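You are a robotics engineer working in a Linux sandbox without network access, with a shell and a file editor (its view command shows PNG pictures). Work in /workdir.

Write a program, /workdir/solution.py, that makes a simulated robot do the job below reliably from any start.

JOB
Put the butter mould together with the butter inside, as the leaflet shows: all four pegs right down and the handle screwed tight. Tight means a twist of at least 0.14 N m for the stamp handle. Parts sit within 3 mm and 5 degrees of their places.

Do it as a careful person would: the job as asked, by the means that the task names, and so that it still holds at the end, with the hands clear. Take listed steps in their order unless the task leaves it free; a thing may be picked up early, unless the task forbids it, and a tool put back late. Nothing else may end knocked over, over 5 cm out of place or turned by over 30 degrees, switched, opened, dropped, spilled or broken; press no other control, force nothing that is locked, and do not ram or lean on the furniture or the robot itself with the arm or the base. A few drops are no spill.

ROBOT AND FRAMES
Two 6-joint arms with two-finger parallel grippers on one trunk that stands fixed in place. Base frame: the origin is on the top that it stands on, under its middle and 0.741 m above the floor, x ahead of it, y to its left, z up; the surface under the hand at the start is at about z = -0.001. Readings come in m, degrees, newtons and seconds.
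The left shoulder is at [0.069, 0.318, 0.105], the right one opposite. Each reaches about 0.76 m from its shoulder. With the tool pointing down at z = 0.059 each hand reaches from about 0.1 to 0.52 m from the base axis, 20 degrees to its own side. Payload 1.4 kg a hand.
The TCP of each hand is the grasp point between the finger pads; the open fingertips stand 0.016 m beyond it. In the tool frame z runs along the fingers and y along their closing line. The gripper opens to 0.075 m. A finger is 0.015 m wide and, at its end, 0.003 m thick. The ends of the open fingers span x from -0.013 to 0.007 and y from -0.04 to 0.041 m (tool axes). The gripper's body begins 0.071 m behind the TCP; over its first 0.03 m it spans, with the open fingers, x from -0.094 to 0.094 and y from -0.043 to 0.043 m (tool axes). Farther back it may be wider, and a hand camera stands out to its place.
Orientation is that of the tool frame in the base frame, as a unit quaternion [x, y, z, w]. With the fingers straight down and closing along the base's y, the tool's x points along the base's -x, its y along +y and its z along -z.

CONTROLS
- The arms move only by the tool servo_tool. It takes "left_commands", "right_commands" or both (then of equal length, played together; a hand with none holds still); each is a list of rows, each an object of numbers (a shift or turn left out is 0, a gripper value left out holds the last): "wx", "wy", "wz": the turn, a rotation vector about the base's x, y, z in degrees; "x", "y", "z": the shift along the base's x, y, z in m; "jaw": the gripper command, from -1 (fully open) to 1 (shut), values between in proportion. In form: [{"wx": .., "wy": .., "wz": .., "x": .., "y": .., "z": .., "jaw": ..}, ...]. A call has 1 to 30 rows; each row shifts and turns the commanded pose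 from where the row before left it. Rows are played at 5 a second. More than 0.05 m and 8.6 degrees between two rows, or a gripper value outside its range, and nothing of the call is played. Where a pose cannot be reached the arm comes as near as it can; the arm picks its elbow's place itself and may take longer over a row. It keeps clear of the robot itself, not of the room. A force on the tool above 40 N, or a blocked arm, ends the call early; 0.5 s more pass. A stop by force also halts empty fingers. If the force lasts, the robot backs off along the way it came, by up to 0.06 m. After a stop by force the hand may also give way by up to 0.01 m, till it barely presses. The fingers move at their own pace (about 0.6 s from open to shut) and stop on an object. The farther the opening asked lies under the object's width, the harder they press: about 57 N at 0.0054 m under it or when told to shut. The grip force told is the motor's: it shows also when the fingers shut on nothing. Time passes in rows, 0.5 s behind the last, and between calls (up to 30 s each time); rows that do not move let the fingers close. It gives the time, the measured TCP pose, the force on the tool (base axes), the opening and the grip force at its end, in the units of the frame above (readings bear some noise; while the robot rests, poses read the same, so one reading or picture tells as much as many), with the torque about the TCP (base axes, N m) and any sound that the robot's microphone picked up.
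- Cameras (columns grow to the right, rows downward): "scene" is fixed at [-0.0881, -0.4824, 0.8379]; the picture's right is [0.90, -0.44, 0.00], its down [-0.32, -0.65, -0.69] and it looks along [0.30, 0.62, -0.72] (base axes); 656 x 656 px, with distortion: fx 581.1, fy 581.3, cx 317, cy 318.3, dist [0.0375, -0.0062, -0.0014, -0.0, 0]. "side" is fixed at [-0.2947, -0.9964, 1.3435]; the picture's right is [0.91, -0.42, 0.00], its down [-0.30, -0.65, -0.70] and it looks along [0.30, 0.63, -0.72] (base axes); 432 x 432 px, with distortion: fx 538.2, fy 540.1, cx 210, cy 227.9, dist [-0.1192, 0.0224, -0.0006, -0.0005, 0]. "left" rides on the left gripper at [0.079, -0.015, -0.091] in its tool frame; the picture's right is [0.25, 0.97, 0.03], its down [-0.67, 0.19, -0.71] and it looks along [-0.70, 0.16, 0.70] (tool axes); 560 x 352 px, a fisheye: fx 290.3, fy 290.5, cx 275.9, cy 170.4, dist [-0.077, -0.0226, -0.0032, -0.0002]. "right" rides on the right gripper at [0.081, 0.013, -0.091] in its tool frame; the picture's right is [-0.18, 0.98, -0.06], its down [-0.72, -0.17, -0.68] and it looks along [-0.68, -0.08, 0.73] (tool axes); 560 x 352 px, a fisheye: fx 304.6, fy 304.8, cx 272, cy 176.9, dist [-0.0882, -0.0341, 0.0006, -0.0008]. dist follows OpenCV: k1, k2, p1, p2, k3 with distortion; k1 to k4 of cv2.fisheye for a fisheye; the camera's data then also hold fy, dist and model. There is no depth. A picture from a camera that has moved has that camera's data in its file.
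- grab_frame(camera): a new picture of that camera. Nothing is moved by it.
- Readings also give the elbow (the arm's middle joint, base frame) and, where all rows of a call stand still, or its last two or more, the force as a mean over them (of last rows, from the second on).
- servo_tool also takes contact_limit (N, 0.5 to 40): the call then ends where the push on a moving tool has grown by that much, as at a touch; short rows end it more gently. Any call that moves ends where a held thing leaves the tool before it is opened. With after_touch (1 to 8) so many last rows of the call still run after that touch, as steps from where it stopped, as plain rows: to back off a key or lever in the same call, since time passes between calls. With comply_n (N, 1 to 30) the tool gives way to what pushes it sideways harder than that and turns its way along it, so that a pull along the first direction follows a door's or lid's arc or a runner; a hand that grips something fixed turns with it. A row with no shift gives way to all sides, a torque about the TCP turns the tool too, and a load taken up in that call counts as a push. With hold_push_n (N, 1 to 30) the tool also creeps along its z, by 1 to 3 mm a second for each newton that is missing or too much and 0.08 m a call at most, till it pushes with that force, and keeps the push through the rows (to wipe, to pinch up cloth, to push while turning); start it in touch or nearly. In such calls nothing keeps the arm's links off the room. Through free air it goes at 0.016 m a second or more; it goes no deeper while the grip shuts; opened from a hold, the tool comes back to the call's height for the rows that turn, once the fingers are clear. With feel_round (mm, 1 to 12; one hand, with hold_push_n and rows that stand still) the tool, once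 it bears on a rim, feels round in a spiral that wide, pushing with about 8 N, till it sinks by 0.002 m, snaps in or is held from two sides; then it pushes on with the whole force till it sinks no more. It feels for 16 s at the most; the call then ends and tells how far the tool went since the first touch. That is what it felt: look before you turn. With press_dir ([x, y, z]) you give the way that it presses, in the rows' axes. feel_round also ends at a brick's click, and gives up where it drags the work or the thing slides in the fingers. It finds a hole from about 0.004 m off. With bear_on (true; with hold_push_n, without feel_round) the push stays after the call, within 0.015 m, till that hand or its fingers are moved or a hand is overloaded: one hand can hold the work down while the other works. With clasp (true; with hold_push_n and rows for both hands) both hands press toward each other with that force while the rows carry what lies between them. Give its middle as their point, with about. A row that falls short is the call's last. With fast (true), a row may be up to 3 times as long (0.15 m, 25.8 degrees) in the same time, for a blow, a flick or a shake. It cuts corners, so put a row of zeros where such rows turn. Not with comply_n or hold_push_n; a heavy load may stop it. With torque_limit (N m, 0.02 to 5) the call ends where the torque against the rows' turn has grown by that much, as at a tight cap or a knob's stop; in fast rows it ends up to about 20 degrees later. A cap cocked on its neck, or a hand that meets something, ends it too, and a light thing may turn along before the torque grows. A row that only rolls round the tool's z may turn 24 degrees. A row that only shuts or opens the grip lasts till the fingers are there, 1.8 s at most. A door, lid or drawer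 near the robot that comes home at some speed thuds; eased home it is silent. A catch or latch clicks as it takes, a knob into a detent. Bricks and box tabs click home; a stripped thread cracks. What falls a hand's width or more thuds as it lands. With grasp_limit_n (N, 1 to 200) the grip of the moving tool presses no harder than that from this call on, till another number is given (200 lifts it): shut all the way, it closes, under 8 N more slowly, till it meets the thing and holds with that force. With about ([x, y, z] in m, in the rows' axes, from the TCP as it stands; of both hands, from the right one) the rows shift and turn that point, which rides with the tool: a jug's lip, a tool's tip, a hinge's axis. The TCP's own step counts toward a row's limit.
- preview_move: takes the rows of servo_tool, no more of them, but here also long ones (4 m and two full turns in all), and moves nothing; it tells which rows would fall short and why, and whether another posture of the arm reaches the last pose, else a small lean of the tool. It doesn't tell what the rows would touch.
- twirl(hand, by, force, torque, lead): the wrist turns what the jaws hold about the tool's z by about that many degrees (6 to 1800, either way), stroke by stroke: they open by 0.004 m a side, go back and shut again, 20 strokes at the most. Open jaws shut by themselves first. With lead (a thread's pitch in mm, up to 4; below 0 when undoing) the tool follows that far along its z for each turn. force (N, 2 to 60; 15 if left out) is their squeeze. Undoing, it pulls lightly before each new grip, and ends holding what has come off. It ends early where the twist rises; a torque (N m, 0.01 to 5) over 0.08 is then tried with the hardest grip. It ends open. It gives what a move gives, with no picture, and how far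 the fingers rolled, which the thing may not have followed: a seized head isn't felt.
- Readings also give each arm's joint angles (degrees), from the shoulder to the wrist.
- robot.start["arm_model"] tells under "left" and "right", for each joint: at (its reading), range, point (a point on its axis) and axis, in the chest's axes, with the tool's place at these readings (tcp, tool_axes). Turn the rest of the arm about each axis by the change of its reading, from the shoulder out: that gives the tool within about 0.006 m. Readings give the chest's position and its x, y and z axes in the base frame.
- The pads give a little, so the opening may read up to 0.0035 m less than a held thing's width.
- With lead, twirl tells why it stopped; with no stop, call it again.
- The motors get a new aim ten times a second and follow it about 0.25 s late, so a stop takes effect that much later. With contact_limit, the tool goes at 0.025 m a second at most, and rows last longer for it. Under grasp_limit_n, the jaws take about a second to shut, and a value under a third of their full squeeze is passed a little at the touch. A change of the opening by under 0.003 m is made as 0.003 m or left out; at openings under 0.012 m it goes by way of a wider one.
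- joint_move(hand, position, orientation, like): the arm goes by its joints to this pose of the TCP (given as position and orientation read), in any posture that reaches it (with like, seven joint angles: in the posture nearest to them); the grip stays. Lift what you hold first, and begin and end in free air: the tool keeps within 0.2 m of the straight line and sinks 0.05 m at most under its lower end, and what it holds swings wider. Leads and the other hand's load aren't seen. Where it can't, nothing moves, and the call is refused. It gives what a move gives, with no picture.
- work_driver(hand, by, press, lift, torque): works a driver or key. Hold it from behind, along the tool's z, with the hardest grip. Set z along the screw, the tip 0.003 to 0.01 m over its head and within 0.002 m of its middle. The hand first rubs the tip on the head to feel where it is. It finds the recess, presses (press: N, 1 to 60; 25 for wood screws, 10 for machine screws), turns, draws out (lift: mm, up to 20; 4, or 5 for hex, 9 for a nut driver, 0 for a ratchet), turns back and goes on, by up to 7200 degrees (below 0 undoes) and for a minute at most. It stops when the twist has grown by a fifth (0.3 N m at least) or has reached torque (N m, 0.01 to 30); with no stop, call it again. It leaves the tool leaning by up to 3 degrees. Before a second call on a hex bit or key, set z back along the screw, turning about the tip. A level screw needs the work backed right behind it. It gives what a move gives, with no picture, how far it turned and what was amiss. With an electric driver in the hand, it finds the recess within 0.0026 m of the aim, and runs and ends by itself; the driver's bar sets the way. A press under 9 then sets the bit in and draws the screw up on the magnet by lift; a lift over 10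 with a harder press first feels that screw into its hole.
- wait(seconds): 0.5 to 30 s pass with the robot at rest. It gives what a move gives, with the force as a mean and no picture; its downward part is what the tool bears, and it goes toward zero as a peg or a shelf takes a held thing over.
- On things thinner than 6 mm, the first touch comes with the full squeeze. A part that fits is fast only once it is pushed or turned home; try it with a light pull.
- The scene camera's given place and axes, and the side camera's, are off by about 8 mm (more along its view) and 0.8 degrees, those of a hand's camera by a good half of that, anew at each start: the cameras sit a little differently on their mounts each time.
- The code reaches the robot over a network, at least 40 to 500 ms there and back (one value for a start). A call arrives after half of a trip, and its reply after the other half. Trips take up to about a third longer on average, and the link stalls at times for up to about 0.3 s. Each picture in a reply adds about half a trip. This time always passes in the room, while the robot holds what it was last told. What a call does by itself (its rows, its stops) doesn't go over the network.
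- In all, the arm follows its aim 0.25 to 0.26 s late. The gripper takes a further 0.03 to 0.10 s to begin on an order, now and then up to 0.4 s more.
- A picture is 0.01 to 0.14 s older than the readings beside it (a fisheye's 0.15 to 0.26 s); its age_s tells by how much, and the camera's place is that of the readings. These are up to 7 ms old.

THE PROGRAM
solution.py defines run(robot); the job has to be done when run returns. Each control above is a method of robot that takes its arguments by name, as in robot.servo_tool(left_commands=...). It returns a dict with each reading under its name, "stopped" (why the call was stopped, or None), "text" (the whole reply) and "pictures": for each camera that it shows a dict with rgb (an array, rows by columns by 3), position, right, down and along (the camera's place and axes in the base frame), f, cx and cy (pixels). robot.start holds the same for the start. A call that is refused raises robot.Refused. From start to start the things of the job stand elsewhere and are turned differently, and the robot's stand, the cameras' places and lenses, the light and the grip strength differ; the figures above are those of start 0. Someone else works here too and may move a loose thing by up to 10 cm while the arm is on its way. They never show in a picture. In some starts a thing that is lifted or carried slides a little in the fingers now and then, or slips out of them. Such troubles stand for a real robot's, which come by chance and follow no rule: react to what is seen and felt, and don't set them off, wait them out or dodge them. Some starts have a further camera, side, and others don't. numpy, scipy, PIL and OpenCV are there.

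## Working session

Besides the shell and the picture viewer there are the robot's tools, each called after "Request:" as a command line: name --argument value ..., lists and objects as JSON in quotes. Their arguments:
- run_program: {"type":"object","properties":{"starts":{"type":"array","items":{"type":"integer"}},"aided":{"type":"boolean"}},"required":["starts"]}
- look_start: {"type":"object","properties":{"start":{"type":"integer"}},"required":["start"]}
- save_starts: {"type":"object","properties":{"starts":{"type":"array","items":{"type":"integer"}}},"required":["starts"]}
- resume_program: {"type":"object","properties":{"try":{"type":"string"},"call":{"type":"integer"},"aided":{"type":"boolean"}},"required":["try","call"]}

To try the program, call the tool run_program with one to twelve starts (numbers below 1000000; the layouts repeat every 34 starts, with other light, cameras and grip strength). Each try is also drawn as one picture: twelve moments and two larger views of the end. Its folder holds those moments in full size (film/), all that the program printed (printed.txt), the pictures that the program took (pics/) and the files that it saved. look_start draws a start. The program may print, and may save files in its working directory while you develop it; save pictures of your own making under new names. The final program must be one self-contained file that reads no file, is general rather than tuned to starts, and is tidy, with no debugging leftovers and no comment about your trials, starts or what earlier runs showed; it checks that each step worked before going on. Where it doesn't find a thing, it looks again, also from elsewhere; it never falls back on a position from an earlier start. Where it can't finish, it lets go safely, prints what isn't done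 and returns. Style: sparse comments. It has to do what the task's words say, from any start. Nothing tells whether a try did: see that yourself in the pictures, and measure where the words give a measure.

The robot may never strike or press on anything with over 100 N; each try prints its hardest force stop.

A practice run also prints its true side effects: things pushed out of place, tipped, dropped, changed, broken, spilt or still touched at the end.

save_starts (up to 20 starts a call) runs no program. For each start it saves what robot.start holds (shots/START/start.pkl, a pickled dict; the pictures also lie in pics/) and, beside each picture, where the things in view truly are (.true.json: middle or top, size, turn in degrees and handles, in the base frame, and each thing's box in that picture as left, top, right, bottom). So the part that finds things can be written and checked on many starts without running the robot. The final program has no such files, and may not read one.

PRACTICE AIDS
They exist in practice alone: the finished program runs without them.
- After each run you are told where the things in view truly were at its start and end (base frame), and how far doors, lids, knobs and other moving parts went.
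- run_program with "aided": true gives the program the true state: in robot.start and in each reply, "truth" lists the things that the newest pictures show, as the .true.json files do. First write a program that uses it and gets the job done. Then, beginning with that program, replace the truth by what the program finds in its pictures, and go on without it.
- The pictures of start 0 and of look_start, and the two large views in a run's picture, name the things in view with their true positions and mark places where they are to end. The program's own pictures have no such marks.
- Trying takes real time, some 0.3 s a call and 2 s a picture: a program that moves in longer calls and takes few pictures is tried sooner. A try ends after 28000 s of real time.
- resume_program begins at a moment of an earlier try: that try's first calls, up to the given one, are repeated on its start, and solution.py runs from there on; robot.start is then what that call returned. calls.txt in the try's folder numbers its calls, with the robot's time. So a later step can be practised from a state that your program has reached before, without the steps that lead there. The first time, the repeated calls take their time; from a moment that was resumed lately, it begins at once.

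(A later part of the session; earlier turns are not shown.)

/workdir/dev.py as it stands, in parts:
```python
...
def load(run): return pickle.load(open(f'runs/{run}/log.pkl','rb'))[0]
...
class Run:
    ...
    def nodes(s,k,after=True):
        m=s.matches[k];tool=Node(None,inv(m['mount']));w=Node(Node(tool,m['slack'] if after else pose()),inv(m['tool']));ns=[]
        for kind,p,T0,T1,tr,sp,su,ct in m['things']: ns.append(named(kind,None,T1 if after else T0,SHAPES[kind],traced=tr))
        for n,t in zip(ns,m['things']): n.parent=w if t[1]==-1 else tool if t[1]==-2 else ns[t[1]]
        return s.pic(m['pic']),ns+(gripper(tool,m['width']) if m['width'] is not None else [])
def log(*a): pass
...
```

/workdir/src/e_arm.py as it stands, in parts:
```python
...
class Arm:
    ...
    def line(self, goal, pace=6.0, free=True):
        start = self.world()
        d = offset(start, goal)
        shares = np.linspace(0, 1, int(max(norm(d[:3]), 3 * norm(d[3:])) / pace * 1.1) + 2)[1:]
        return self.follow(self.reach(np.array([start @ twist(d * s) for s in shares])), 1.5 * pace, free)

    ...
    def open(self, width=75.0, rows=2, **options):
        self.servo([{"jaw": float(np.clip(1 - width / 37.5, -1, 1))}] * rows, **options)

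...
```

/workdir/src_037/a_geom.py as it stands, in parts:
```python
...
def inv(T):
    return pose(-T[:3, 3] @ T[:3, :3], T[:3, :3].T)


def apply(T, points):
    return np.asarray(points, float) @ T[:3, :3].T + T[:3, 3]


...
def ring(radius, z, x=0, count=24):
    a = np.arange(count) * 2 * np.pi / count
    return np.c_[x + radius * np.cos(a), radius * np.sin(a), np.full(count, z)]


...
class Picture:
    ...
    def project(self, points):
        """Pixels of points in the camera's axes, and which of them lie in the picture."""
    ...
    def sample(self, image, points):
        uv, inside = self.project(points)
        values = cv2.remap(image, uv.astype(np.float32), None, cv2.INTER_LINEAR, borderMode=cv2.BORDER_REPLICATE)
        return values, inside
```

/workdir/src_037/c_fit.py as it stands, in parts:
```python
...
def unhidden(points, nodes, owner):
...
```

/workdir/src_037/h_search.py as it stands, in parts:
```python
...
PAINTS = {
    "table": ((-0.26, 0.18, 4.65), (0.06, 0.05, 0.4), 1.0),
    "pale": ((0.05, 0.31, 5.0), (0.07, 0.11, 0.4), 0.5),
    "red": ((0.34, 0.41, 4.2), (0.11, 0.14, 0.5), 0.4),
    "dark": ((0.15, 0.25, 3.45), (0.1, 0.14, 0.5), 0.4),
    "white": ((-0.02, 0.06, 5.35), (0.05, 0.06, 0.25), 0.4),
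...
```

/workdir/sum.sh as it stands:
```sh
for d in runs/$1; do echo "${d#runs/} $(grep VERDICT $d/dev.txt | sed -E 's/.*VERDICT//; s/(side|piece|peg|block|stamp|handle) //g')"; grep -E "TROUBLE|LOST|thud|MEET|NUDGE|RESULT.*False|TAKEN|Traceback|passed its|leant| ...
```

Request:
run_program --starts '[346,347,348,349,350,351,352,353,354,355,356,366]' --aided true

```text
start 346: the program ran to its end; ended at 1574 s after 656 calls; force stops 0; side effects: none; picture: runs/039_start346/film.png
truly, at the start (base frame, m): 
truly, at the end (base frame, m): mould board middle [0.277, 0.14, 0.013], turned -172.0 degrees; long side middle [0.271, 0.176, 0.05], turned 8.0 degrees; long side middle [0.282, 0.104, 0.05], turned 8.0 degrees; end piece middle [0.215, 0.132, 0.05], turned -82.0 degrees; end piece middle [0.338, 0.149, 0.05], turned -82.0 degrees; peg middle [0.346, 0.187, 0.066], turned 67.0 degrees; peg middle [0.357, 0.115, 0.066], turned -34.0 degrees; peg middle [0.196, 0.166, 0.066], turned -13.0 degrees; peg middle [0.207, 0.094, 0.066], turned -33.0 degrees; butter stamp middle [0.276, 0.141, 0.088], turned 8.0 degrees; stamp handle middle [0.276, 0.141, 0.114], turned 53.0 degrees; slotted holder middle [0.323, 0.425, 0.009], turned -84.0 degrees; apple cider bottle middle [0.327, -0.84, 0.073], turned -91.0 degrees
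The mould is together and the handle is tight.

start 347: the program ran to its end; ended at 1454 s after 674 calls; force stops 0; side effects: none; picture: runs/039_start347/film.png
truly, at the start (base frame, m): mould board middle [0.252, 0.21, 0.006], turned 76.0 degrees; long side middle [0.326, 0.517, 0.033], turned 121.0 degrees; long side middle [0.371, 0.544, 0.033], turned 121.0 degrees; end piece middle [0.238, 0.462, 0.033], turned 121.0 degrees; end piece middle [0.282, 0.49, 0.033], turned 121.0 degrees; peg middle [0.272, -0.075, 0.031], turned 101.0 degrees; peg middle [0.267, -0.12, 0.031], turned 6.0 degrees; peg middle [0.263, -0.166, 0.031], turned 170.0 degrees; peg middle [0.258, -0.212, 0.031], turned -146.0 degrees; butter block middle [0.418, -0.08, 0.019], turned 63.0 degrees; butter stamp middle [0.472, 0.281, 0.007], turned -174.0 degrees; stamp handle middle [0.453, 0.347, 0.006], turned -78.0 degrees; slotted holder middle [0.304, 0.503, 0.002], turned -59.0 degrees; peg holder middle [0.265, -0.143, 0.009], turned -96.0 degrees; butter tile middle [0.429, 0.009, -0.005], turned -84.0 degrees
truly, at the end (base frame, m): mould board middle [0.252, 0.21, 0.006], turned 76.0 degrees; long side middle [0.287, 0.201, 0.043], turned 76.0 degrees; long side middle [0.217, 0.22, 0.043], turned -104.0 degrees; end piece middle [0.267, 0.271, 0.043], turned -14.0 degrees; end piece middle [0.237, 0.15, 0.043], turned -15.0 degrees; peg middle [0.268, 0.127, 0.059], turned 150.0 degrees; peg middle [0.305, 0.275, 0.059], turned -30.0 degrees; peg middle [0.236, 0.293, 0.059], turned 12.0 degrees; peg middle [0.199, 0.146, 0.059], turned -60.0 degrees; butter block middle [0.252, 0.209, 0.043], turned -104.0 degrees; butter stamp middle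 [0.252, 0.21, 0.081], turned 77.0 degrees; stamp handle middle [0.252, 0.21, 0.106], turned -149.0 degrees; slotted holder middle [0.304, 0.5, 0.002], turned -60.0 degrees; apple cider bottle middle [0.333, -0.817, 0.066], turned -90.0 degrees
The mould is together and the handle is tight.

start 348: the program ran to its end; ended at 1880 s after 702 calls; force stops 0; side effects: none; picture: runs/039_start348/film.png
truly, at the start (base frame, m): mould board middle [0.313, 0.152, 0.013], turned -87.0 degrees; long side middle [0.286, 0.441, 0.04], turned 113.0 degrees; long side middle [0.333, 0.461, 0.04], turned 113.0 degrees; end piece middle [0.19, 0.401, 0.04], turned 113.0 degrees; end piece middle [0.238, 0.421, 0.04], turned 113.0 degrees; peg middle [0.162, -0.055, 0.038], turned -119.0 degrees; peg middle [0.168, -0.1, 0.038], turned 134.0 degrees; peg middle [0.175, -0.146, 0.038], turned -100.0 degrees; peg middle [0.181, -0.191, 0.038], turned -83.0 degrees; butter block middle [0.45, -0.232, 0.025], turned 127.0 degrees; butter stamp middle [0.516, 0.078, 0.014], turned -110.0 degrees; stamp handle middle [0.507, 0.326, 0.014], turned 56.0 degrees; slotted holder middle [0.262, 0.431, 0.009], turned -67.0 degrees; butter tile middle [0.407, -0.147, 0.002], turned -121.0 degrees; peg holder middle [0.172, -0.123, 0.016], turned -82.0 degrees; leaflet middle [0.707, -0.03, 0.131], turned -84.0 degrees
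truly, at the end (base frame, m): mould board middle [0.313, 0.152, 0.013], turned -87.0 degrees; long side middle [0.349, 0.153, 0.05], turned 92.0 degrees; long side middle [0.276, 0.151, 0.05], turned 92.0 degrees; end piece middle [0.315, 0.09, 0.05], turned -178.0 degrees; end piece middle [0.31, 0.214, 0.05], turned 3.0 degrees; peg middle [0.352, 0.078, 0.066], turned 113.0 degrees; peg middle [0.346, 0.23, 0.066], turned 39.0 degrees; peg middle [0.273, 0.227, 0.066], turned -104.0 degrees; peg middle [0.28, 0.076, 0.066], turned -150.0 degrees; butter block middle [0.312, 0.153, 0.05], turned 93.0 degrees; butter stamp middle [0.312, 0.151, 0.088], turned 93.0 degrees; stamp handle middle [0.312, 0.151, 0.114], turned -69.0 degrees; slotted holder middle [0.262, 0.431, 0.009], turned -67.0 degrees
The mould is together and the handle is tight.

start 349: the program ran to its end; ended at 1590 s after 642 calls; force stops 0; side effects: none; picture: runs/039_start349/film.png
truly, at the start (base frame, m): mould board middle [0.237, 0.043, 0.012], turned 94.0 degrees; long side middle [0.289, 0.319, 0.039], turned 66.0 degrees; long side middle [0.336, 0.297, 0.039], turned 66.0 degrees; end piece middle [0.194, 0.361, 0.039], turned 66.0 degrees; end piece middle [0.241, 0.34, 0.039], turned 66.0 degrees; peg middle [0.167, -0.152, 0.037], turned 55.0 degrees; peg middle [0.172, -0.197, 0.037], turned 19.0 degrees; peg middle [0.178, -0.243, 0.037], turned 48.0 degrees; peg middle [0.183, -0.289, 0.037], turned -94.0 degrees; butter block middle [0.437, 0.104, 0.019], turned 116.0 degrees; butter stamp middle [0.455, -0.173, 0.019], turned -164.0 degrees; stamp handle middle [0.499, 0.19, 0.013], turned -102.0 degrees; butter tile middle [0.415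, -0.25, 0.001], turned 106.0 degrees; slotted holder middle [0.265, 0.329, 0.008], turned -114.0 degrees; peg holder middle [0.175, -0.22, 0.015], turned -83.0 degrees; lid middle [0.702, 0.446, 0.123], turned -28.0 degrees
truly, at the end (base frame, m): mould board middle [0.237, 0.043, 0.012], turned 94.0 degrees; long side middle [0.201, 0.04, 0.049], turned -86.0 degrees; long side middle [0.274, 0.045, 0.049], turned -86.0 degrees; end piece middle [0.242, -0.019, 0.049], turned 4.0 degrees; end piece middle [0.233, 0.105, 0.049], turned 4.0 degrees; peg middle [0.268, 0.121, 0.065], turned 51.0 degrees; peg middle [0.196, 0.116, 0.065], turned 18.0 degrees; peg middle [0.278, -0.031, 0.065], turned 167.0 degrees; peg middle [0.207, -0.036, 0.065], turned -68.0 degrees; butter block middle [0.241, 0.04, 0.049], turned 94.0 degrees; butter stamp middle [0.236, 0.044, 0.087], turned -85.0 degrees; stamp handle middle [0.236, 0.044, 0.113], turned 55.0 degrees; slotted holder middle [0.265, 0.329, 0.008], turned -114.0 degrees; peg holder middle [0.176, -0.22, 0.015], turned -83.0 degrees
The mould is together and the handle is tight.

start 350: the program ran to its end; ended at 1338 s after 631 calls; force stops 0; side effects: none; picture: runs/039_start350/film.png
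truly, at the start (base frame, m): mould board middle [0.242, -0.095, 0.005], turned -45.0 degrees; long side middle [0.201, 0.193, 0.032], turned 133.0 degrees; long side middle [0.239, 0.228, 0.032], turned 133.0 degrees; end piece middle [0.125, 0.122, 0.032], turned 133.0 degrees; end piece middle [0.163, 0.157, 0.032], turned 133.0 degrees; peg middle [0.324, -0.342, 0.03], turned -103.0 degrees; peg middle [0.365, -0.363, 0.03], turned -51.0 degrees; peg middle [0.406, -0.383, 0.03], turned 136.0 degrees; peg middle [0.447, -0.404, 0.03], turned -170.0 degrees; butter block middle [0.525, -0.164, 0.02], turned 38.0 degrees; butter stamp middle [0.454, 0.019, 0.006], turned 91.0 degrees; stamp handle middle [0.405, 0.105, 0.006], turned -22.0 degrees; peg holder middle [0.385, -0.373, 0.008], turned -27.0 degrees; leaflet middle [0.584, 0.166, 0.123], turned -53.0 degrees; butter tile middle [0.543, -0.219, -0.006], turned -43.0 degrees; slotted holder middle [0.182, 0.175, 0.001], turned -47.0 degrees
truly, at the end (base frame, m): mould board middle [0.242, -0.095, 0.005], turned -45.0 degrees; long side middle [0.216, -0.121, 0.042], turned -45.0 degrees; long side middle [0.268, -0.07, 0.042], turned 135.0 degrees; end piece middle [0.199, -0.051, 0.042], turned 45.0 degrees; end piece middle [0.286, -0.139, 0.042], turned 45.0 degrees; peg middle [0.322, -0.124, 0.058], turned 89.0 degrees; peg middle [0.27, -0.175, 0.058], turned 47.0 degrees; peg middle [0.163, -0.067, 0.058], turned -152.0 degrees; peg middle [0.215, -0.016, 0.058], turned 82.0 degrees; butter block middle [0.242, -0.095, 0.042], turned -46.0 degrees; butter stamp middle [0.242, -0.096, 0.08], turned -45.0 degrees; stamp handle middle [0.242, -0.096, 0.106], turned 149.0 degrees; lid middle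 [0.404, 0.472, 0.116], turned -48.0 degrees; stoneware jar middle [0.404, 0.472, 0.051], turned -48.0 degrees; peg holder middle [0.385, -0.373, 0.008], turned -27.0 degrees
The mould is together and the handle is tight.

start 351: the program ran to its end; ended at 1466 s after 666 calls; force stops 0; side effects: none; picture: runs/039_start351/film.png
truly, at the start (base frame, m): mould board middle [0.319, 0.12, 0.012], turned 178.0 degrees; long side middle [0.407, 0.454, 0.039], turned 77.0 degrees; long side middle [0.458, 0.442, 0.039], turned 77.0 degrees; end piece middle [0.306, 0.478, 0.039], turned 77.0 degrees; end piece middle [0.356, 0.466, 0.039], turned 77.0 degrees; peg middle [0.215, -0.051, 0.037], turned -21.0 degrees; peg middle [0.192, -0.09, 0.037], turned 68.0 degrees; peg middle [0.168, -0.129, 0.037], turned 127.0 degrees; peg middle [0.144, -0.169, 0.037], turned -122.0 degrees; butter block middle [0.372, -0.202, 0.019], turned -152.0 degrees; butter stamp middle [0.534, 0.377, 0.013], turned 78.0 degrees; stamp handle middle [0.356, 0.319, 0.013], turned 87.0 degrees; slotted holder middle [0.382, 0.46, 0.008], turned -103.0 degrees; butter tile middle [0.409, -0.065, 0.001], turned -148.0 degrees; peg holder middle [0.18, -0.11, 0.015], turned -121.0 degrees
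truly, at the end (base frame, m): mould board middle [0.319, 0.12, 0.012], turned 178.0 degrees; long side middle [0.321, 0.156, 0.049], turned -2.0 degrees; long side middle [0.318, 0.084, 0.049], turned -2.0 degrees; end piece middle [0.257, 0.123, 0.049], turned -92.0 degrees; end piece middle [0.381, 0.119, 0.049], turned -92.0 degrees; peg middle [0.397, 0.154, 0.065], turned -145.0 degrees; peg middle [0.245, 0.159, 0.065], turned 34.0 degrees; peg middle [0.394, 0.081, 0.065], turned -53.0 degrees; peg middle [0.243, 0.086, 0.065], turned 57.0 degrees; butter block middle [0.319, 0.12, 0.049], turned 0.0 degrees; butter stamp middle [0.32, 0.121, 0.087], turned 178.0 degrees; stamp handle middle [0.32, 0.121, 0.112], turned 135.0 degrees; slotted holder middle [0.382, 0.46, 0.008], turned -103.0 degrees; apple cider bottle middle [0.354, -0.821, 0.072], turned -90.0 degrees
The mould is together and the handle is tight.

start 352: the program ran to its end; ended at 899 s after 330 calls; force stops 0; side effects: none; picture: runs/039_start352/film.png
truly, at the start (base frame, m): mould board middle [0.343, 0.218, 0.013], turned -37.0 degrees; long side middle [0.514, 0.454, 0.04], turned 51.0 degrees; long side middle [0.554, 0.421, 0.04], turned -130.0 degrees; end piece middle [0.433, 0.52, 0.04], turned 51.0 degrees; end piece middle [0.473, 0.487, 0.04], turned 51.0 degrees; peg middle [0.19, 0.176, 0.038], turned -167.0 degrees; peg middle [0.148, 0.158, 0.038], turned 14.0 degrees; peg middle [0.105, 0.14, 0.038], turned -54.0 degrees; peg middle [0.063, 0.122, 0.038], turned 170.0 degrees; butter block middle [0.234, -0.1, 0.028], turned -158.0 degrees; butter stamp middle [0.486, 0.07, 0.014], turned -103.0 degrees; stamp handle middle [0.563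, 0.283, 0.014], turned -130.0 degrees; butter tile middle [0.246, -0.047, 0.002], turned -81.0 degrees; leaflet middle [0.582, -0.124, 0.131], turned -130.0 degrees; slotted holder middle [0.494, 0.471, 0.009], turned -129.0 degrees
truly, at the end (base frame, m): mould board middle [0.343, 0.218, 0.013], turned -37.0 degrees; long side middle [0.514, 0.454, 0.04], turned 51.0 degrees; long side middle [0.554, 0.421, 0.04], turned -130.0 degrees; end piece middle [0.433, 0.52, 0.04], turned 51.0 degrees; end piece middle [0.473, 0.487, 0.04], turned 51.0 degrees; peg middle [0.19, 0.176, 0.038], turned -167.0 degrees; peg middle [0.148, 0.158, 0.038], turned 14.0 degrees; peg middle [0.105, 0.14, 0.038], turned -54.0 degrees; peg middle [0.063, 0.122, 0.038], turned 170.0 degrees; butter block middle [0.234, -0.1, 0.028], turned -158.0 degrees; butter stamp middle [0.486, 0.07, 0.014], turned -103.0 degrees; stamp handle middle [0.563, 0.283, 0.014], turned -130.0 degrees
Giving up: the butter is not to be found.
Not done: long side not in its place, end piece not in its place, long side not in its place, end piece not in its place, peg not in its place, peg not in its place, peg not in its place, peg not in its place, butter not in its place, stamp not in its place, handle not in its place, handle not tight.

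start 353: the program ran to its end; ended at 1629 s after 658 calls; force stops 0; side effects: none; picture: runs/039_start353/film.png
truly, at the start (base frame, m): mould board middle [0.285, 0.331, 0.007], turned 128.0 degrees; long side middle [0.585, 0.464, 0.034], turned 15.0 degrees; long side middle [0.599, 0.414, 0.034], turned 15.0 degrees; end piece middle [0.557, 0.565, 0.034], turned 16.0 degrees; end piece middle [0.571, 0.514, 0.034], turned 15.0 degrees; peg middle [0.256, 0.112, 0.032], turned 39.0 degrees; peg middle [0.223, 0.08, 0.032], turned 155.0 degrees; peg middle [0.19, 0.048, 0.032], turned 134.0 degrees; peg middle [0.157, 0.016, 0.032], turned -123.0 degrees; butter block middle [0.323, -0.092, 0.022], turned 121.0 degrees; butter stamp middle [0.412, 0.097, 0.008], turned -1.0 degrees; stamp handle middle [0.487, 0.199, 0.007], turned -95.0 degrees; butter tile middle [0.303, -0.049, -0.004], turned -122.0 degrees; leaflet middle [0.654, -0.011, 0.124], turned -137.0 degrees; peg holder middle [0.206, 0.064, 0.01], turned -136.0 degrees; slotted holder middle [0.578, 0.489, 0.003], turned -165.0 degrees
truly, at the end (base frame, m): mould board middle [0.285, 0.331, 0.007], turned 128.0 degrees; long side middle [0.313, 0.353, 0.044], turned -52.0 degrees; long side middle [0.256, 0.309, 0.044], turned -52.0 degrees; end piece middle [0.246, 0.381, 0.044], turned -142.0 degrees; end piece middle [0.322, 0.282, 0.044], turned 38.0 degrees; peg middle [0.209, 0.369, 0.06], turned -68.0 degrees; peg middle [0.36, 0.293, 0.06], turned -125.0 degrees; peg middle [0.266, 0.413, 0.06], turned 74.0 degrees; peg middle [0.302, 0.249, 0.06], turned -7.0 degrees; butter block middle [0.286, 0.331, 0.044], turned 128.0 degrees; butter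 stamp middle [0.285, 0.331, 0.082], turned -52.0 degrees; stamp handle middle [0.285, 0.331, 0.107], turned -126.0 degrees
The mould is together and the handle is tight.

start 354: the program ran to its end; ended at 1363 s after 618 calls; force stops 0; side effects: none; picture: runs/039_start354/film.png
truly, at the start (base frame, m): mould board middle [0.328, -0.213, 0.007], turned -83.0 degrees; long side middle [0.221, 0.097, 0.034], turned 130.0 degrees; long side middle [0.261, 0.13, 0.034], turned 130.0 degrees; end piece middle [0.141, 0.031, 0.034], turned 130.0 degrees; end piece middle [0.181, 0.064, 0.034], turned 130.0 degrees; peg middle [0.173, -0.405, 0.032], turned 78.0 degrees; peg middle [0.171, -0.451, 0.032], turned 124.0 degrees; peg middle [0.169, -0.497, 0.032], turned -84.0 degrees; peg middle [0.167, -0.543, 0.032], turned 44.0 degrees; butter block middle [0.525, -0.51, 0.019], turned 14.0 degrees; butter stamp middle [0.511, -0.354, 0.008], turned -95.0 degrees; stamp handle middle [0.404, 0.038, 0.008], turned -155.0 degrees; lid middle [0.662, 0.274, 0.118], turned -92.0 degrees; butter tile middle [0.445, -0.524, -0.004], turned -87.0 degrees; stoneware jar middle [0.662, 0.274, 0.053], turned -92.0 degrees; slotted holder middle [0.201, 0.081, 0.003], turned -50.0 degrees
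truly, at the end (base frame, m): mould board middle [0.328, -0.213, 0.007], turned -83.0 degrees; long side middle [0.364, -0.209, 0.044], turned 97.0 degrees; long side middle [0.292, -0.218, 0.044], turned 97.0 degrees; end piece middle [0.32, -0.152, 0.044], turned 7.0 degrees; end piece middle [0.335, -0.275, 0.044], turned 7.0 degrees; peg middle [0.283, -0.143, 0.06], turned -34.0 degrees; peg middle [0.373, -0.283, 0.06], turned -166.0 degrees; peg middle [0.301, -0.293, 0.06], turned -14.0 degrees; peg middle [0.355, -0.134, 0.06], turned -67.0 degrees; butter block middle [0.329, -0.215, 0.044], turned 96.0 degrees; butter stamp middle [0.328, -0.213, 0.082], turned 97.0 degrees; stamp handle middle [0.328, -0.213, 0.108], turned 171.0 degrees; peg holder middle [0.17, -0.475, 0.01], turned -93.0 degrees; butter tile middle [0.445, -0.524, -0.004], turned -87.0 degrees
The mould is together and the handle is tight.

start 355: the program ran to its end; ended at 1564 s after 807 calls; force stops 0; side effects: none; picture: runs/039_start355/film.png
truly, at the start (base frame, m): mould board middle [0.397, 0.208, 0.014], turned -105.0 degrees; long side middle [0.622, 0.407, 0.041], turned 27.0 degrees; long side middle [0.645, 0.361, 0.041], turned 27.0 degrees; end piece middle [0.575, 0.5, 0.041], turned 27.0 degrees; end piece middle [0.598, 0.453, 0.041], turned 27.0 degrees; peg middle [0.164, 0.181, 0.039], turned -26.0 degrees; peg middle [0.135, 0.145, 0.039], turned 50.0 degrees; peg middle [0.107, 0.109, 0.039], turned 20.0 degrees; peg middle [0.078, 0.073, 0.039], turned -130.0 degrees; butter block middle [0.42, -0.067, 0.021], turned -112.0 degrees; butter stamp middle [0.278, -0.093, 0.023], turned 153.0 degrees; stamp handle middle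 [0.516, 0.103, 0.014], turned 143.0 degrees; butter tile middle [0.273, -0.071, 0.003], turned -109.0 degrees; leaflet middle [0.627, -0.108, 0.131], turned -128.0 degrees; slotted holder middle [0.61, 0.43, 0.01], turned -153.0 degrees; peg holder middle [0.121, 0.127, 0.017], turned -128.0 degrees
truly, at the end (base frame, m): mould board middle [0.397, 0.208, 0.014], turned -105.0 degrees; long side middle [0.432, 0.198, 0.051], turned -106.0 degrees; long side middle [0.362, 0.218, 0.051], turned -106.0 degrees; end piece middle [0.381, 0.148, 0.051], turned -16.0 degrees; end piece middle [0.414, 0.268, 0.051], turned -16.0 degrees; peg middle [0.411, 0.126, 0.067], turned 57.0 degrees; peg middle [0.452, 0.272, 0.067], turned -19.0 degrees; peg middle [0.341, 0.145, 0.067], turned 132.0 degrees; peg middle [0.383, 0.291, 0.067], turned 164.0 degrees; butter block middle [0.397, 0.208, 0.051], turned -105.0 degrees; butter stamp middle [0.396, 0.208, 0.089], turned 75.0 degrees; stamp handle middle [0.396, 0.208, 0.114], turned 95.0 degrees
The mould is together and the handle is tight.

start 356: the program ran to its end; ended at 1608 s after 678 calls; force stops 0; side effects: none; picture: runs/039_start356/film.png
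truly, at the start (base frame, m): mould board middle [0.294, 0.145, 0.01], turned -89.0 degrees; long side middle [0.283, 0.395, 0.037], turned 97.0 degrees; long side middle [0.334, 0.403, 0.037], turned 98.0 degrees; end piece middle [0.18, 0.38, 0.037], turned 98.0 degrees; end piece middle [0.231, 0.388, 0.037], turned 98.0 degrees; peg middle [0.189, -0.11, 0.035], turned -30.0 degrees; peg middle [0.197, -0.155, 0.035], turned -180.0 degrees; peg middle [0.205, -0.2, 0.035], turned 97.0 degrees; peg middle [0.213, -0.245, 0.035], turned -148.0 degrees; butter block middle [0.142, 0.02, 0.017], turned -66.0 degrees; butter stamp middle [0.452, 0.058, 0.011], turned 110.0 degrees; stamp handle middle [0.466, 0.185, 0.01], turned -69.0 degrees; butter tile middle [0.418, -0.152, -0.001], turned -66.0 degrees; slotted holder middle [0.257, 0.392, 0.006], turned -82.0 degrees; peg holder middle [0.201, -0.177, 0.013], turned -80.0 degrees; leaflet middle [0.651, 0.107, 0.127], turned -81.0 degrees
truly, at the end (base frame, m): mould board middle [0.294, 0.145, 0.01], turned -90.0 degrees; long side middle [0.258, 0.145, 0.047], turned -90.0 degrees; long side middle [0.331, 0.145, 0.047], turned 90.0 degrees; end piece middle [0.293, 0.207, 0.047], turned 0.0 degrees; end piece middle [0.294, 0.084, 0.047], turned -180.0 degrees; peg middle [0.33, 0.221, 0.063], turned 49.0 degrees; peg middle [0.258, 0.221, 0.063], turned 45.0 degrees; peg middle [0.258, 0.069, 0.063], turned 176.0 degrees; peg middle [0.331, 0.069, 0.063], turned 165.0 degrees; butter block middle [0.294, 0.146, 0.047], turned -88.0 degrees; butter stamp middle [0.293, 0.145, 0.085], turned 91.0 degrees; stamp handle middle [0.293, 0.145, 0.11], turned 75.0 degrees; slotted holder middle [0.257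, 0.392, 0.006], turned -82.0 degrees
The mould is together and the handle is tight.

start 366: the program ran to its end; ended at 1621 s after 723 calls; force stops 0; side effects: none; picture: runs/039_start366/film.png
truly, at the start (base frame, m): mould board middle [0.281, 0.042, 0.013], turned 99.0 degrees; long side middle [0.319, 0.354, 0.04], turned 129.0 degrees; long side middle [0.36, 0.386, 0.04], turned 129.0 degrees; end piece middle [0.238, 0.289, 0.04], turned 129.0 degrees; end piece middle [0.279, 0.321, 0.04], turned 129.0 degrees; peg middle [0.147, -0.143, 0.038], turned 159.0 degrees; peg middle [0.146, -0.189, 0.038], turned -164.0 degrees; peg middle [0.145, -0.235, 0.038], turned -57.0 degrees; peg middle [0.144, -0.281, 0.038], turned -42.0 degrees; butter block middle [0.396, -0.198, 0.028], turned 23.0 degrees; butter stamp middle [0.494, -0.045, 0.014], turned -47.0 degrees; stamp handle middle [0.432, 0.137, 0.014], turned -91.0 degrees; butter tile middle [0.364, -0.247, 0.002], turned -93.0 degrees; slotted holder middle [0.299, 0.337, 0.009], turned -51.0 degrees; peg holder middle [0.146, -0.212, 0.016], turned -91.0 degrees; leaflet middle [0.685, 0.111, 0.131], turned -87.0 degrees
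truly, at the end (base frame, m): mould board middle [0.281, 0.042, 0.013], turned 99.0 degrees; long side middle [0.245, 0.037, 0.05], turned 98.0 degrees; long side middle [0.317, 0.048, 0.05], turned 98.0 degrees; end piece middle [0.271, 0.103, 0.05], turned -172.0 degrees; end piece middle [0.289, -0.02, 0.05], turned -171.0 degrees; peg middle [0.305, 0.123, 0.066], turned 53.0 degrees; peg middle [0.234, 0.113, 0.066], turned 83.0 degrees; peg middle [0.328, -0.028, 0.066], turned 43.0 degrees; peg middle [0.256, -0.038, 0.066], turned -7.0 degrees; butter stamp middle [0.279, 0.041, 0.088], turned -81.0 degrees; stamp handle middle [0.279, 0.041, 0.114], turned 173.0 degrees; slotted holder middle [0.299, 0.337, 0.009], turned -51.0 degrees; peg holder middle [0.177, -0.193, 0.016], turned -92.0 degrees
The mould is together and the handle is tight.
```

```bash
cd /workdir && sh sum.sh '039*' 44 330; grep -E "find butter" runs/039_start352/dev.txt | cut -c1-130 | head -12; grep -E "find (rack|peg|tile|board|leaf|jar)" runs/039_start352/dev.txt | cut -c1-110 | head -12
```

```text
039_start346  1.0/0, 0.4/0, 1.7/0, 0.8/0, 0.8/0, 0.8/0, 1.0/0, 0.9/0, 1.4/0, 1.4/0
039_start347  0.6/0, 1.3/0, 1.8/0, 0.8/1, 1.5/0, 1.0/0, 1.5/0, 1.0/0, 1.0/0, 0.0/1, 1.0/0
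[110] slide? long side 0.87 -> 0.93 [-4.4 0.;[134] slide? long side 0.45 -> 0.90 [ -8. 0.;[137] slide? long side 0.85 -> 0.90 [ 2.3 0.;[404] LOST butter;[493] RESULT stamp False 0.83/125 [-2. 0.7 4;[495] RESULT stamp False 0.86/95 [ 1.4 0.5 3;[644] RESULT stamp False 0.80/75 [-3.6 0.1 4;
039_start348  1.1/1, 1.0/1, 1.6/1, 1.1/0, 1.7/0, 0.7/0, 1.5/0, 1.4/0, 1.4/0, 1.4/0, 1.4/0
[691] RESULT end piece False 0.91/65 [ 2.7 -;
039_start349  0.8/0, 0.7/0, 1.4/0, 1.2/0, 0.3/0, 0.9/0, 1.4/0, 1.7/0, 5.0/0, 1.4/1, 1.4/0
[140] slide? long side 0.80 -> 0.90 [ 0.5 -0;[418] slide? stamp 0.58 -> 0.87 [-1. -0.8 2.;
039_start350  0.1/0, 1.0/0, 0.9/0, 1.2/0, 1.6/0, 0.8/0, 0.6/0, 0.7/0, 0.0/1, 1.0/0, 1.0/0
[105] slide? long side 0.79 -> 0.84 [ 0.1 -0;[395] RESULT peg False 0.56/30 [-1.5 0.7 0.1;[459] RESULT stamp False 0.94/138 [ 2.7 0.2 ;
039_start351  1.0/0, 0.7/0, 1.4/0, 1.5/0, 1.2/0, 0.4/0, 0.8/0, 0.8/0, 0.0/2, 1.4/0, 1.7/0
039_start352  254.9/88, 256.8/87, 299.5/2, 293.3/2, 95.6/0, 138.8/0, 184.0/0, 228.9/0, 336.9/59, 218.7/66, 250.2/85
[327] Traceback (most recent call last):;
039_start353  1.1/0, 0.6/0, 2.4/0, 1.1/0, 1.2/0, 1.1/0, 1.4/0, 0.6/0, 1.0/0, 0.0/0, 1.0/0
039_start354  0.6/0, 0.7/0, 0.7/0, 1.5/0, 0.9/0, 0.9/0, 0.5/0, 0.6/0, 2.2/1, 0.0/0, 0.0/0
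039_start355  0.7/1, 0.7/1, 1.1/1, 1.6/1, 2.0/0, 0.5/0, 1.1/0, 1.9/0, 0.0/0, 1.0/0, 1.4/0
[216] TROUBLE the long side does not go into;[400] LOST end piece;[402] slide? end piece 0.46 -> 0.81 [-0.8 12;[402] RESULT end piece False 0.81/73 [-10.3 ;[404] RESULT end piece False 0.88/94 [-9.2 -;[406] RESULT end piece False 0.81/87 [-14.7 ;
039_start356  0.7/0, 0.3/0, 1.4/0, 0.0/0, 0.8/0, 0.8/0, 0.8/0, 0.5/0, 1.0/2, 1.0/1, 1.4/0
[500] TROUBLE the handle is off its stud;
039_start366  0.8/1, 0.4/1, 0.9/1, 2.3/0, 0.7/0, 2.3/0, 1.5/0, 0.7/0, 2.2/0, 2.2/0
[127] slide? long side 0.65 -> 0.71 [ 0. 0.1;[232] slide? end piece 0.88 -> 0.94 [-0.1 -0;[278] NUDGE [31.2 18. 0. ] 2.723639986279716;[340] slide? peg 0.44 -> 0.76 [ 0.1 -0.5 -10;[489] RESULT butter False 0.83/86 [ 2.7 0.1 ;[497] LOST stamp;
[85 255s p29 m210] find butter True 0.78+0.90 [ 236.1 -103.3   25.7] left err [-2.1  3.3  4.3] 
[89 269s p30 m213] find butter False 0.12+0.88 [ 236.1 -103.3   25.7] None err [-2.1  3.3  4.3] 
[91 273s p31 m216] find butter False 0.15+0.80 [ 236.1 -103.3   25.7] None err [-2.1  3.3  4.3] 
[93 276s p32 m219] find butter False 0.04+0.65 [ 236.1 -103.3   25.7] None err [-2.1  3.3  4.3] 
[97 287s p33 m222] find butter False 0.04+0.40 [ 236.1 -103.3   25.7] None err [-2.1  3.3  4.3] 
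[101 296s p34 m225] find butter False 0.14+0.86 [ 236.1 -103.3   25.7] None err [-2.1  3.3  4.3] 
[105 306s p35 m228] find butter False 0.10+0.78 [ 236.1 -103.3   25.7] None err [-2.1  3.3  4.3] 
[109 318s p36 m231] find butter False 0.01+0.39 [ 236.1 -103.3   25.7] None err [-2.1  3.3  4.3] 
[113 331s p37 m234] find butter False 0.42+0.67 [ 236.1 -103.3   25.7] None err [-2.1  3.3  4.3] 
[115 336s p38 m234] find butter False 0.00+0.00 [ 236.1 -103.3   25.7] None err [-2.1  3.3  4.3] 
[119 347s p39 m234] find butter False 0.00+0.00 [ 236.1 -103.3   25.7] None err [-2.1  3.3  4.3] 
[123 358s p40 m237] find butter False 0.07+0.62 [ 236.1 -103.3   25.7] None err [-2.1  3.3  4.3] 
[33 57s p10 m11] find leaflet True 0.89+0.96 [ 562.8 -112.6  136.9] None  
[33 57s p10 m23] find jar False 0.57+0.36 [ 0.   0.  68.5] None  
[33 57s p10 m35] find tile False 0.60+0.59 [0.  0.  4.5] None  
[33 57s p10 m47] find board True 1.02+0.94 [342.  215.8  16.7] left err [ 1.   2.2 -1.7] 
[35 80s p11 m50] find board True 0.88+0.93 [342.3 216.8  16.6] left err [ 0.7  1.2 -1.6] 
[79 214s p27 m78] find leaflet True 0.93+0.98 [ 572.3 -120.   136.9] None err [ 9.7 -4.  -3.9] 
[79 214s p27 m162] find rack True 0.79+0.86 [491.3 472.7  11.3] left err [ 2.7 -1.7 -0.3] [-78, -26, 26, 78]
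[83 243s p28 m183] find rack True 0.73+0.89 [493.8 472.7  11.3] left err [ 0.2 -1.7 -0.3] [-78, -26, 26, 78]
[83 243s p28 m195] find peg holder True 0.77+0.91 [127.7 147.6  18.4] left  
[85 255s p29 m198] find peg holder True 0.87+0.96 [126.4 145.7  18.4] left err [-0.4  3.3 -0.4] 
```

```bash
cd /workdir && n=$(grep -n "PLAN butter" runs/039_start349/dev.txt | head -1 | cut -d: -f1); sed -n "$n,+50p" runs/039_start349/dev.txt | grep -v -E "CHECKP|part " | sed -E 's/ +/ /g' | cut -c1-175 | sed '/PLAN stamp/q'
```

```text
[362 891s p94 m492] PLAN butter left tilt 10 cost 1.1 direct
[364 897s p95 m493] look 0.96 slack [-0. 0.1 0. -0. 0. -0. ] | butter 0.96/109 [-0.5 -1.1 0. -0.3 -0.3 0.3]
[366 900s p96 m494] look 0.97 slack [ 0.1 0. -0.1 0. 0. 0.1] | butter 0.97/124 [ 0.1 -0.1 0.1 -0.1 0. -0.1]
[375 917s p96 m494] soft 50.9 1.6
[377 921s p96 m494] soft 49.3 6.5
[377 921s p96 m494] gripped 49.3 6.5 [ 6.1 -2.8 4.8 -0. 0.7 0.3]
[380 930s p97 m495] look 0.86 slack [-0.2 -0. -0.2 -0. 0.1 0. ] | butter 0.78/110 [-2.8 -0. -3.5 0.6 3.9 -1.5] | board 0.79/76 [-2.1 0.4 -0. -0. -0. 0.2]
[382 933s p98 m496] look 0.87 slack [ 0.2 -0. -0.6 0.1 -0.1 0. ] | butter 0.89/120 [ 1.8 1.8 2.3 0.6 -2.6 1.1] | board 0.82/83 [ 0.2 0. 0. 0. 0. -0.1]
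[384 935s p99 m497] look 0.85 slack [ 0.1 -0. 0.4 0.1 -0.1 -0. ] | butter 0.86/122 [ 1.4 0.3 1.5 -0.8 -1.7 0.8] | board 0.83/85 [ 0. 0. -0. 0. 0. 0.]
[384 935s p99 m497] settled [ 0.4 -0.5 58.1 -1. -2.9 0.7] true [ -2.2 -2.9 108. ] t2 err [-1.5 -2.7 -2.1]
[387 941s p99 m497] settled [-0.3 -0.2 57.3 0.3 0.4 -0. ] [0. 0. 0.]
[389 943s p100 m498] look 0.90 slack [-0.2 -0.2 0.1 0.1 0. 0. ] | butter 0.85/120 [ 1.9 0.6 1.2 0.1 -0.6 0.5] | board 0.90/68 [-0.3 0.2 -0. 0. -0. -0.1]
[389 943s p100 m498] pecked [ 3.4 0.3 43.8 1.8 -2.6 0.9] [1.1 0.1 0. ] [-1.8, 2.0, -3.5] true [-1.3 -3.9 92. ] t2 err [-3.6 -3.5 -3.7]
[391 948s p101 m499] look 0.93 slack [-0. 0.2 -0.1 -0.2 0. 0. ] | butter 0.76/92 [-0.2 -0. -0. 0. 0.2 -0. ] | board 0.88/37 [-0. -0.2 0. -0. -0. 0.1]
[391 948s p101 m499] hover [ 0.6 -0.6 28.2 0.5 -0.3 -0.3] true [-2.3 -3.9 77. ] t1 err [-2.8 -3.1 -3.2]
[396 957s p101 m499] hovered [ 0.3 -0.2 28.1 0.7 -0.1 -0.5]
[401 965s p102 m500] look 0.91 slack [-0.1 -0. 0.4 0.2 -0.2 -0. ] | butter 0.82/79 [-3.8 -2. -3.1 0.6 1.1 -0.4] | board 0.90/85 [-2.3 0.1 -0. 0. 0. -0.1]
[401 965s p102 m500] RESULT butter True 0.82/79 [-3.3 -2.4 -3.1 0.6 1.1 -0.4] true [-3.3 -3.8 52. ] t0 err [-0.4 -1.1 3.1]
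[401 965s p102 m500] PLAN stamp right tilt -0 cost 1.6 direct
```

```bash
cd /workdir && cat src/h_search.py; python3 show.py 039_start352 2 1 p29 p30 p31 p34
```

```text
# ---------------------------------------------------------------- finding things by colour and outline

# Mean and spread of (log red/green, log green/blue, log green), and how far each follows the table's tint.
PAINTS = {
    "table": ((-0.26, 0.18, 4.65), (0.06, 0.05, 0.4), 1.0),
    "pale": ((0.05, 0.31, 5.0), (0.07, 0.11, 0.4), 0.5),
    "red": ((0.34, 0.41, 4.2), (0.11, 0.14, 0.5), 0.4),
    "dark": ((0.15, 0.25, 3.45), (0.1, 0.14, 0.5), 0.4),
    "white": ((-0.02, 0.06, 5.35), (0.05, 0.06, 0.25), 0.4),
    "black": ((-0.05, -0.02, 3.9), (0.07, 0.09, 0.6), 0.4),
}


def paint_shares(view):
    """For each pixel, how likely each paint is."""
    if view.paints is None:
        red, green, blue = np.log(view.picture.smooth + 12).transpose(2, 0, 1)
        tint = np.dstack([red - green, green - blue, green])
        grid = np.mgrid[0:720:12, -700:700:12, 0:1].reshape(3, 1, -1).T
        samples, inside = view.picture.sample(tint, apply(inv(view.eye()), grid))
        samples = samples[inside & (samples[..., 0] < -0.1) & (samples[..., 1] > -0.02) & (samples[..., 2] > 3.9)]
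        cast = np.median(samples, 0) - PAINTS["table"][0] if len(samples) > 20 else np.zeros(3)
        odds = np.dstack([(1 + norm((tint - mean - follows * cast) / spread) ** 2 / 8) ** -5.5 / np.prod(spread)
                          for mean, spread, follows in PAINTS.values()])
        share = dict(zip(PAINTS, (odds / odds.sum(-1, keepdims=True)).transpose(2, 0, 1)))
        share["brown"] = share["pale"] + share["red"]
        darker = (cv2.morphologyEx(blue, cv2.MORPH_CLOSE, np.ones((61, 61))) - blue - 0.1) * 4
        share["print"] = (share["brown"] + share["dark"]) * darker.clip(0, 1)
        share["paper"] = (share["white"] + share["pale"]) * (1 - darker.clip(0, 1))
        view.paints = {paint: values.astype(np.float16) for paint, values in share.items()}
    return view.paints


def fill(image, corners, value):
    cv2.fillConvexPoly(image, cv2.convexHull((corners * 8).clip(-3e4, 3e4).astype(np.int32)), value, shift=3)


def unexplained(view, things, paints):
    """The shares of some paints, less what these things and the arms account for."""
    picture, back = view.picture, inv(view.eye())
    masks = np.ones((len(paints),) + picture.rgb.shape[:2], np.uint8)
    for thing in things:
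        for solid in thing.shape.solids:
            points = np.vstack([solid.points, solid.points[solid.ends].mean(1)])
            pixels, inside = picture.project(apply(back @ thing.world(), points))
            for mask, paint in zip(masks[1:], paints[1:]):
                if inside.any() and (paint == solid.paint or thing.kind == "leaflet"):
                    fill(mask, pixels, 0)
    for arm, q, width in view.postures:
        if arm is not view.arm:
            centres, radii = arm.balls(q[None], width)
            for centre, radius in zip(apply(back, centres[0]), radii):
                pixel, inside = picture.project(centre)
                for mask in masks[1:] if inside else ():
                    cv2.circle(mask, pixel.astype(int).tolist(), int(picture.f * radius / norm(centre)), 0, -1)
    for node in gripper(Node(None, inv(view.mount())), view.width)[1:] if view.arm else ():
        for solid, mask in itertools.product(node.shape.solids, masks):
            fill(mask, picture.project(apply(node.seen(), solid.points))[0], 0)
    masks = cv2.erode(np.dstack(masks), np.ones((5, 5), np.uint8))
    return np.dstack([paint_shares(view)[paint] for paint in paints]).astype(np.float32) * masks


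def grain(image, faint):
    """Edges as doubled directions, so that it does not matter which side is the brighter."""
    down, across = np.gradient(image, axis=(0, 1))
    doubled = ((across + 1j * down) ** 2).sum(-1)
    return np.dstack([doubled.real, doubled.imag]) / (abs(doubled)[..., None] + faint ** 2)


def proposals(view, family, others, spots, turns, strange=None, tile=150):
    """Slides the painted silhouette of a family over tiles of the table. Gives (score, move), the best first.

    The turns, about the family's middle, may also raise it. Given a mask of strange edges, the outline counts too."""
    solids = [(apply(t.world(), s.points), s.paint) for t in family for s in t.shape.solids]
    points = np.vstack([p for p, _ in solids])
    middle = (points.min(0) + points.max(0)) / 2
    radius = norm(points - middle).max()
    centres = np.array([p.mean(0) for p, _ in solids])
    prints = [(apply(family[0].T, corners), "print") for corners in PRINTS if family[0].kind == "leaflet"]
    paints = ["table"] + sorted({paint for _, paint in solids + prints})
    shares, eye = unexplained(view, others, paints), view.eye()
    pitch = max(radius / 24, 2.5) if strange is None else 1 + radius / 45
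    found = []
    for spot in np.c_[spots, np.full(len(spots), middle[2])]:
        above = eye[:3, 3] - spot
        if above[2] < max(0.3 * norm(above), points[:, 2].max() - middle[2] + 25):
            continue
        half = int(min(radius * norm(above) / above[2], 1.6 * radius) / pitch) + 4
        span = np.arange(-half - int(tile / 2 / pitch) - 1, half + int(tile / 2 / pitch) + 2) * pitch
        plane = apply(inv(eye), np.dstack([*np.meshgrid(span, span), np.zeros((len(span),) * 2)]) + spot)
        patch, inside = view.picture.sample(shares, plane)
        patch *= inside[..., None]
        if strange is not None and inside[half:-half, half:-half].any():
            edges = grain(np.log(view.picture.sample(view.picture.smooth, plane)[0] + 30), 0.06)
            edges *= (view.picture.sample(strange, plane)[0] * inside)[..., None]
            patch = np.dstack([patch, cv2.GaussianBlur(edges, (0, 0), 0.8)]).astype(np.float32)
        elif (patch[half:-half, half:-half, 1:].sum(-1) > 0.5).sum() < 12:
            continue
        for T in turns:
            turned = pose(above * T[2, 3] / above[2], T[:3, :3]) @ pose(-middle)
            label = np.zeros((2 * half + 1,) * 2, np.uint8)
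            order = np.argsort(2 * centres[:, 2] - norm(apply(turned, centres) - above))
            for p, paint in [solids[i] for i in order] + prints:
                p = apply(turned, p)
                shadow = above[:2] + (p - above)[:, :2] * above[2] / (above[2] - p[:, 2:])
                fill(label, shadow / pitch + half, paints.index(paint))
            body = label > 0
            rim = (cv2.dilate(label, np.ones((7, 7), np.uint8)) > 0) & ~body
            body, rim = body / (body.sum() + 1), rim / (rim.sum() + 1)
            template = np.dstack([0.2 * rim - body] + [body * (0.3 + 0.7 * (label == k)) - rim for k in range(1, len(paints))])
            if prints:
                paper, printed = [(label == k) / ((label == k).sum() + 1) for k in (1, 2)]
                template = np.dstack([template[..., 0], 0.5 * paper - 0.3 * printed - 0.1 * rim, 0.8 * (printed - paper)])
            elif patch.shape[2] > len(paints):
                outline = grain(np.sign(body)[..., None], 0.1)
                template = np.dstack([0.5 * template, outline / (norm(outline).sum() + 1)])
            _, score, _, (u, v) = cv2.minMaxLoc(cv2.matchTemplate(patch, template.astype(np.float32), cv2.TM_CCORR))
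            found.append((score, pose(spot + (span[u + half], span[v + half], 0)) @ turned))
    return sorted(found, key=first, reverse=True)
```

View /workdir/pics/m.png

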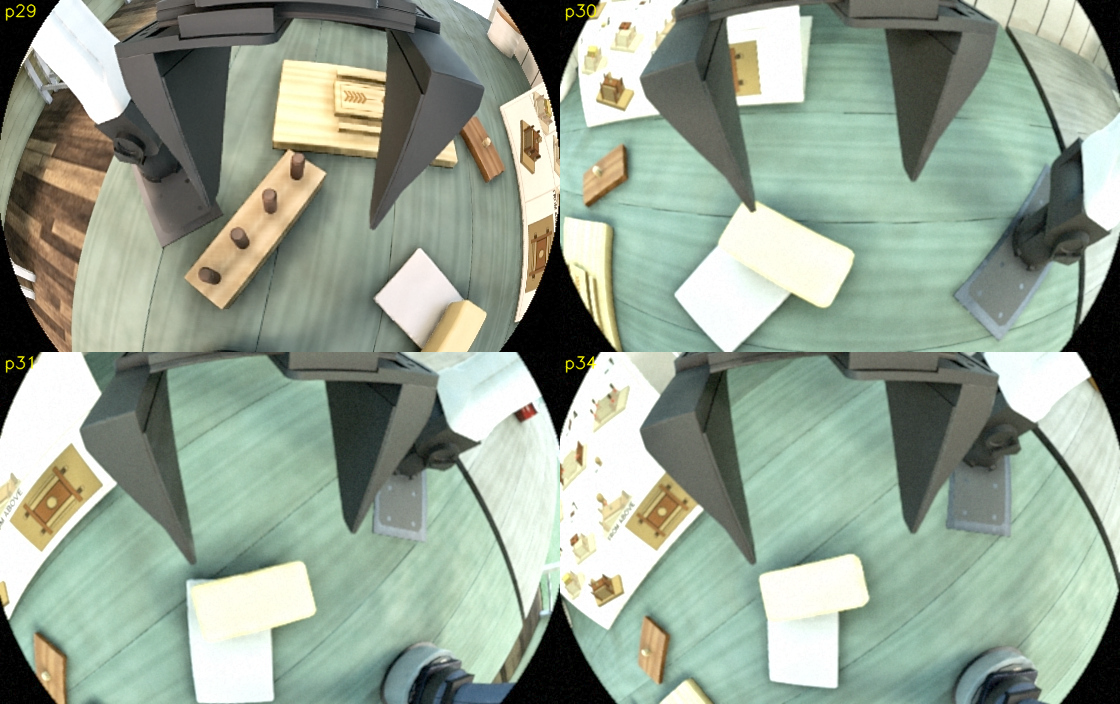

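```bash
cd /workdir && sed -n 35,70p src/b_shapes.py | cut -c1-150; cat > t92.py <<'E'
from dev import *
out=[]
for d in sorted(glob.glob('runs/03*')):
    try: r=Run(d[5:])
    except Exception: continue
    seen=set()
    for k,m in enumerate(r.matches):
        if m['pic'] is None or m['width'] is None: continue
        for i,t in enumerate(m['things']):
            if t[0] in('butter','tile','board','peg holder','handle') and t[4] and t[6]>.85 and t[7]>35 and t[1]==-1 and (m['pic'],t[0]) not in seen and (t[0]!='board' or m['pic']<30):
                seen.add((m['pic'],t[0]))
                pic,ns=r.nodes(k);n=ns[i];S=n.shape;top=S.points[:,2].max() if t[0]!='board' else 18
                P=np.array([(x,y,top) for x in np.linspace(-.7,.7,7)*S.points[:,0].max() for y in np.linspace(-.7,.7,4)*S.points[:,1].max()])
                if t[0]=='handle': P=ring(6,36)
                P=apply(n.seen(),P);uv,ok=pic.project(P);ok&=unhidden(P,ns,n)
                if ok.sum()<8: continue
                u,v=uv[ok].round().astype(int).T
                tint=np.log(pic.smooth+12);tint=np.dstack([tint[...,0]-tint[...,1],tint[...,1]-tint[...,2],tint[...,1]])
                grid=np.mgrid[0:720:12,-700:700:12,0:1].reshape(3,1,-1).T
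                s,ins=pic.sample(tint,apply(inv(m['tool']@m['mount']),grid));s=s[ins&(s[...,0]<-.1)&(s[...,1]>-.02)&(s[...,2]>3.9)]
                out.append((d[5:],m['pic'],t[0],np.median(pic.smooth[v,u],0),np.median(s,0)-PAINTS['table'][0]))
pickle.dump(out,open('col2.pkl','wb'));print(len(out))
E
time python3 t92.py; cat > t93.py <<'E'
from dev import *
O=pickle.load(open('col2.pkl','rb'))
im=np.full((500,1000,3),255,np.uint8);col={'butter':(230,150,0),'tile':(0,0,255),'board':(0,160,0),'peg holder':(200,0,200),'handle':(255,0,0)}
for run,p,k,c,cast in O:
    l=np.log(c+12)
    for off,val in((0,l[1]-l[2]-.45*cast[1]),(500,l[0]-l[2]-.45*(cast[0]+cast[1]))):
        cv2.circle(im,(int(off+100+val*600),int(490-(c[1]-100)*3)),2,col[k],-1)
for off in (0,500):
  for v in (0,.1,.2,.3,.4,.5): cv2.line(im,(int(off+100+v*600),0),(int(off+100+v*600),500),(200,200,200));cv2.putText(im,str(v),(int(off+100+v*600),495),0,.4,(0,0,0))
for g in (150,200,230,250): cv2.putText(im,str(g),(0,int(490-(g-100)*3)),0,.4,(0,0,0))
cv2.imwrite('pics/m.png',im[...,::-1])
E
python3 t93.py
```

```text
PLATES = ("long side", "end piece")
SLOTS = (("end piece", -78, 6), ("end piece", -26, 6), ("long side", 26, 7), ("long side", 78, 7))
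SHAPES = {
    "board": Shape([box(130.1, 75.2, (3.3, 18.5), "pale"), box(54.9, 28.6, (18.5, 28.5), "pale")]
                   + [box(50.2, (s * 45.3, s * 54.2), (18.5, 30), "pale") for s in SIGNS]),
    "rack": Shape([box(60, 99.5, (1, 9.8), "dark")]
                  + [box(49.7, (y + s * (t + 0.2), y + s * (t + 8)), (9.8, 21.5), "dark")
                     for _, y, t in SLOTS for s in SIGNS]),
    "peg holder": Shape([box(90, 25, (1, 35.7), "pale")]),
    "long side": Shape([box(55, 6.9, (0.2, 63.8), "pale"), tenon(1), tenon(-1)],
                       [ring(3.5, 43.9, s * 75.6) for s in SIGNS]),
    "end piece": Shape([box(62, 6, z, "red") for z in ((0.2, 19.3), (45, 64))]
                       + [box(x, 6, (19.3, 45), "red") for x in (28.7, (44.3, 62), (-62, -44.3))]),
    "peg": Shape([lathe([(6.9, 30), (6.9, 64.9), (4.9, 68)], "dark"), lathe([(1.9, 0), (3.3, 5), (3.3, 30)], "dark")]),
    "butter": Shape([pat(51.9, 26, 22, 5.5)]),
    "stamp": Shape([box(53.5, 27.8, (0.5, 14.7), "red"), lathe([(5.9, 14.7), (5.9, 27.3), (4.5, 31.8)], "pale")]),
    "handle": Shape([lathe([(14.1, 0.3), (13.8, 3), (12.6, 19.6)], "pale"),
                     lathe([(12.6, 19.6), (16.55, 27.7), (17.5, 37.3), (16, 46), (10, 50.7)], "pale")]),
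    "tile": Shape([box(70, 42, (1, 8), "white")]),
    "leaflet": Shape([Solid(np.vstack([page(0, 151.5, 210, 151.5) + Y * y for y in (0, 3)]), "paper")]),
    "jar": Shape([lathe([(55.5, 0), (55.5, 121)], "paper"), lathe([(57, 121), (57, 137)], "brown")]),
}
PRINTS = [page(*picture) for picture in ((-152, 220, 32, 16), (-52, 222, 28, 22), (48, 218, 32, 20), (-150, 122, 34, 22),
                                         (-52, 132, 28, 22), (45, 112, 32, 14), (-100, 50, 38, 26), (101, 48, 58, 34))]
2082
real	0m18.010s
user	0m17.352s
sys	0m0.723s
```

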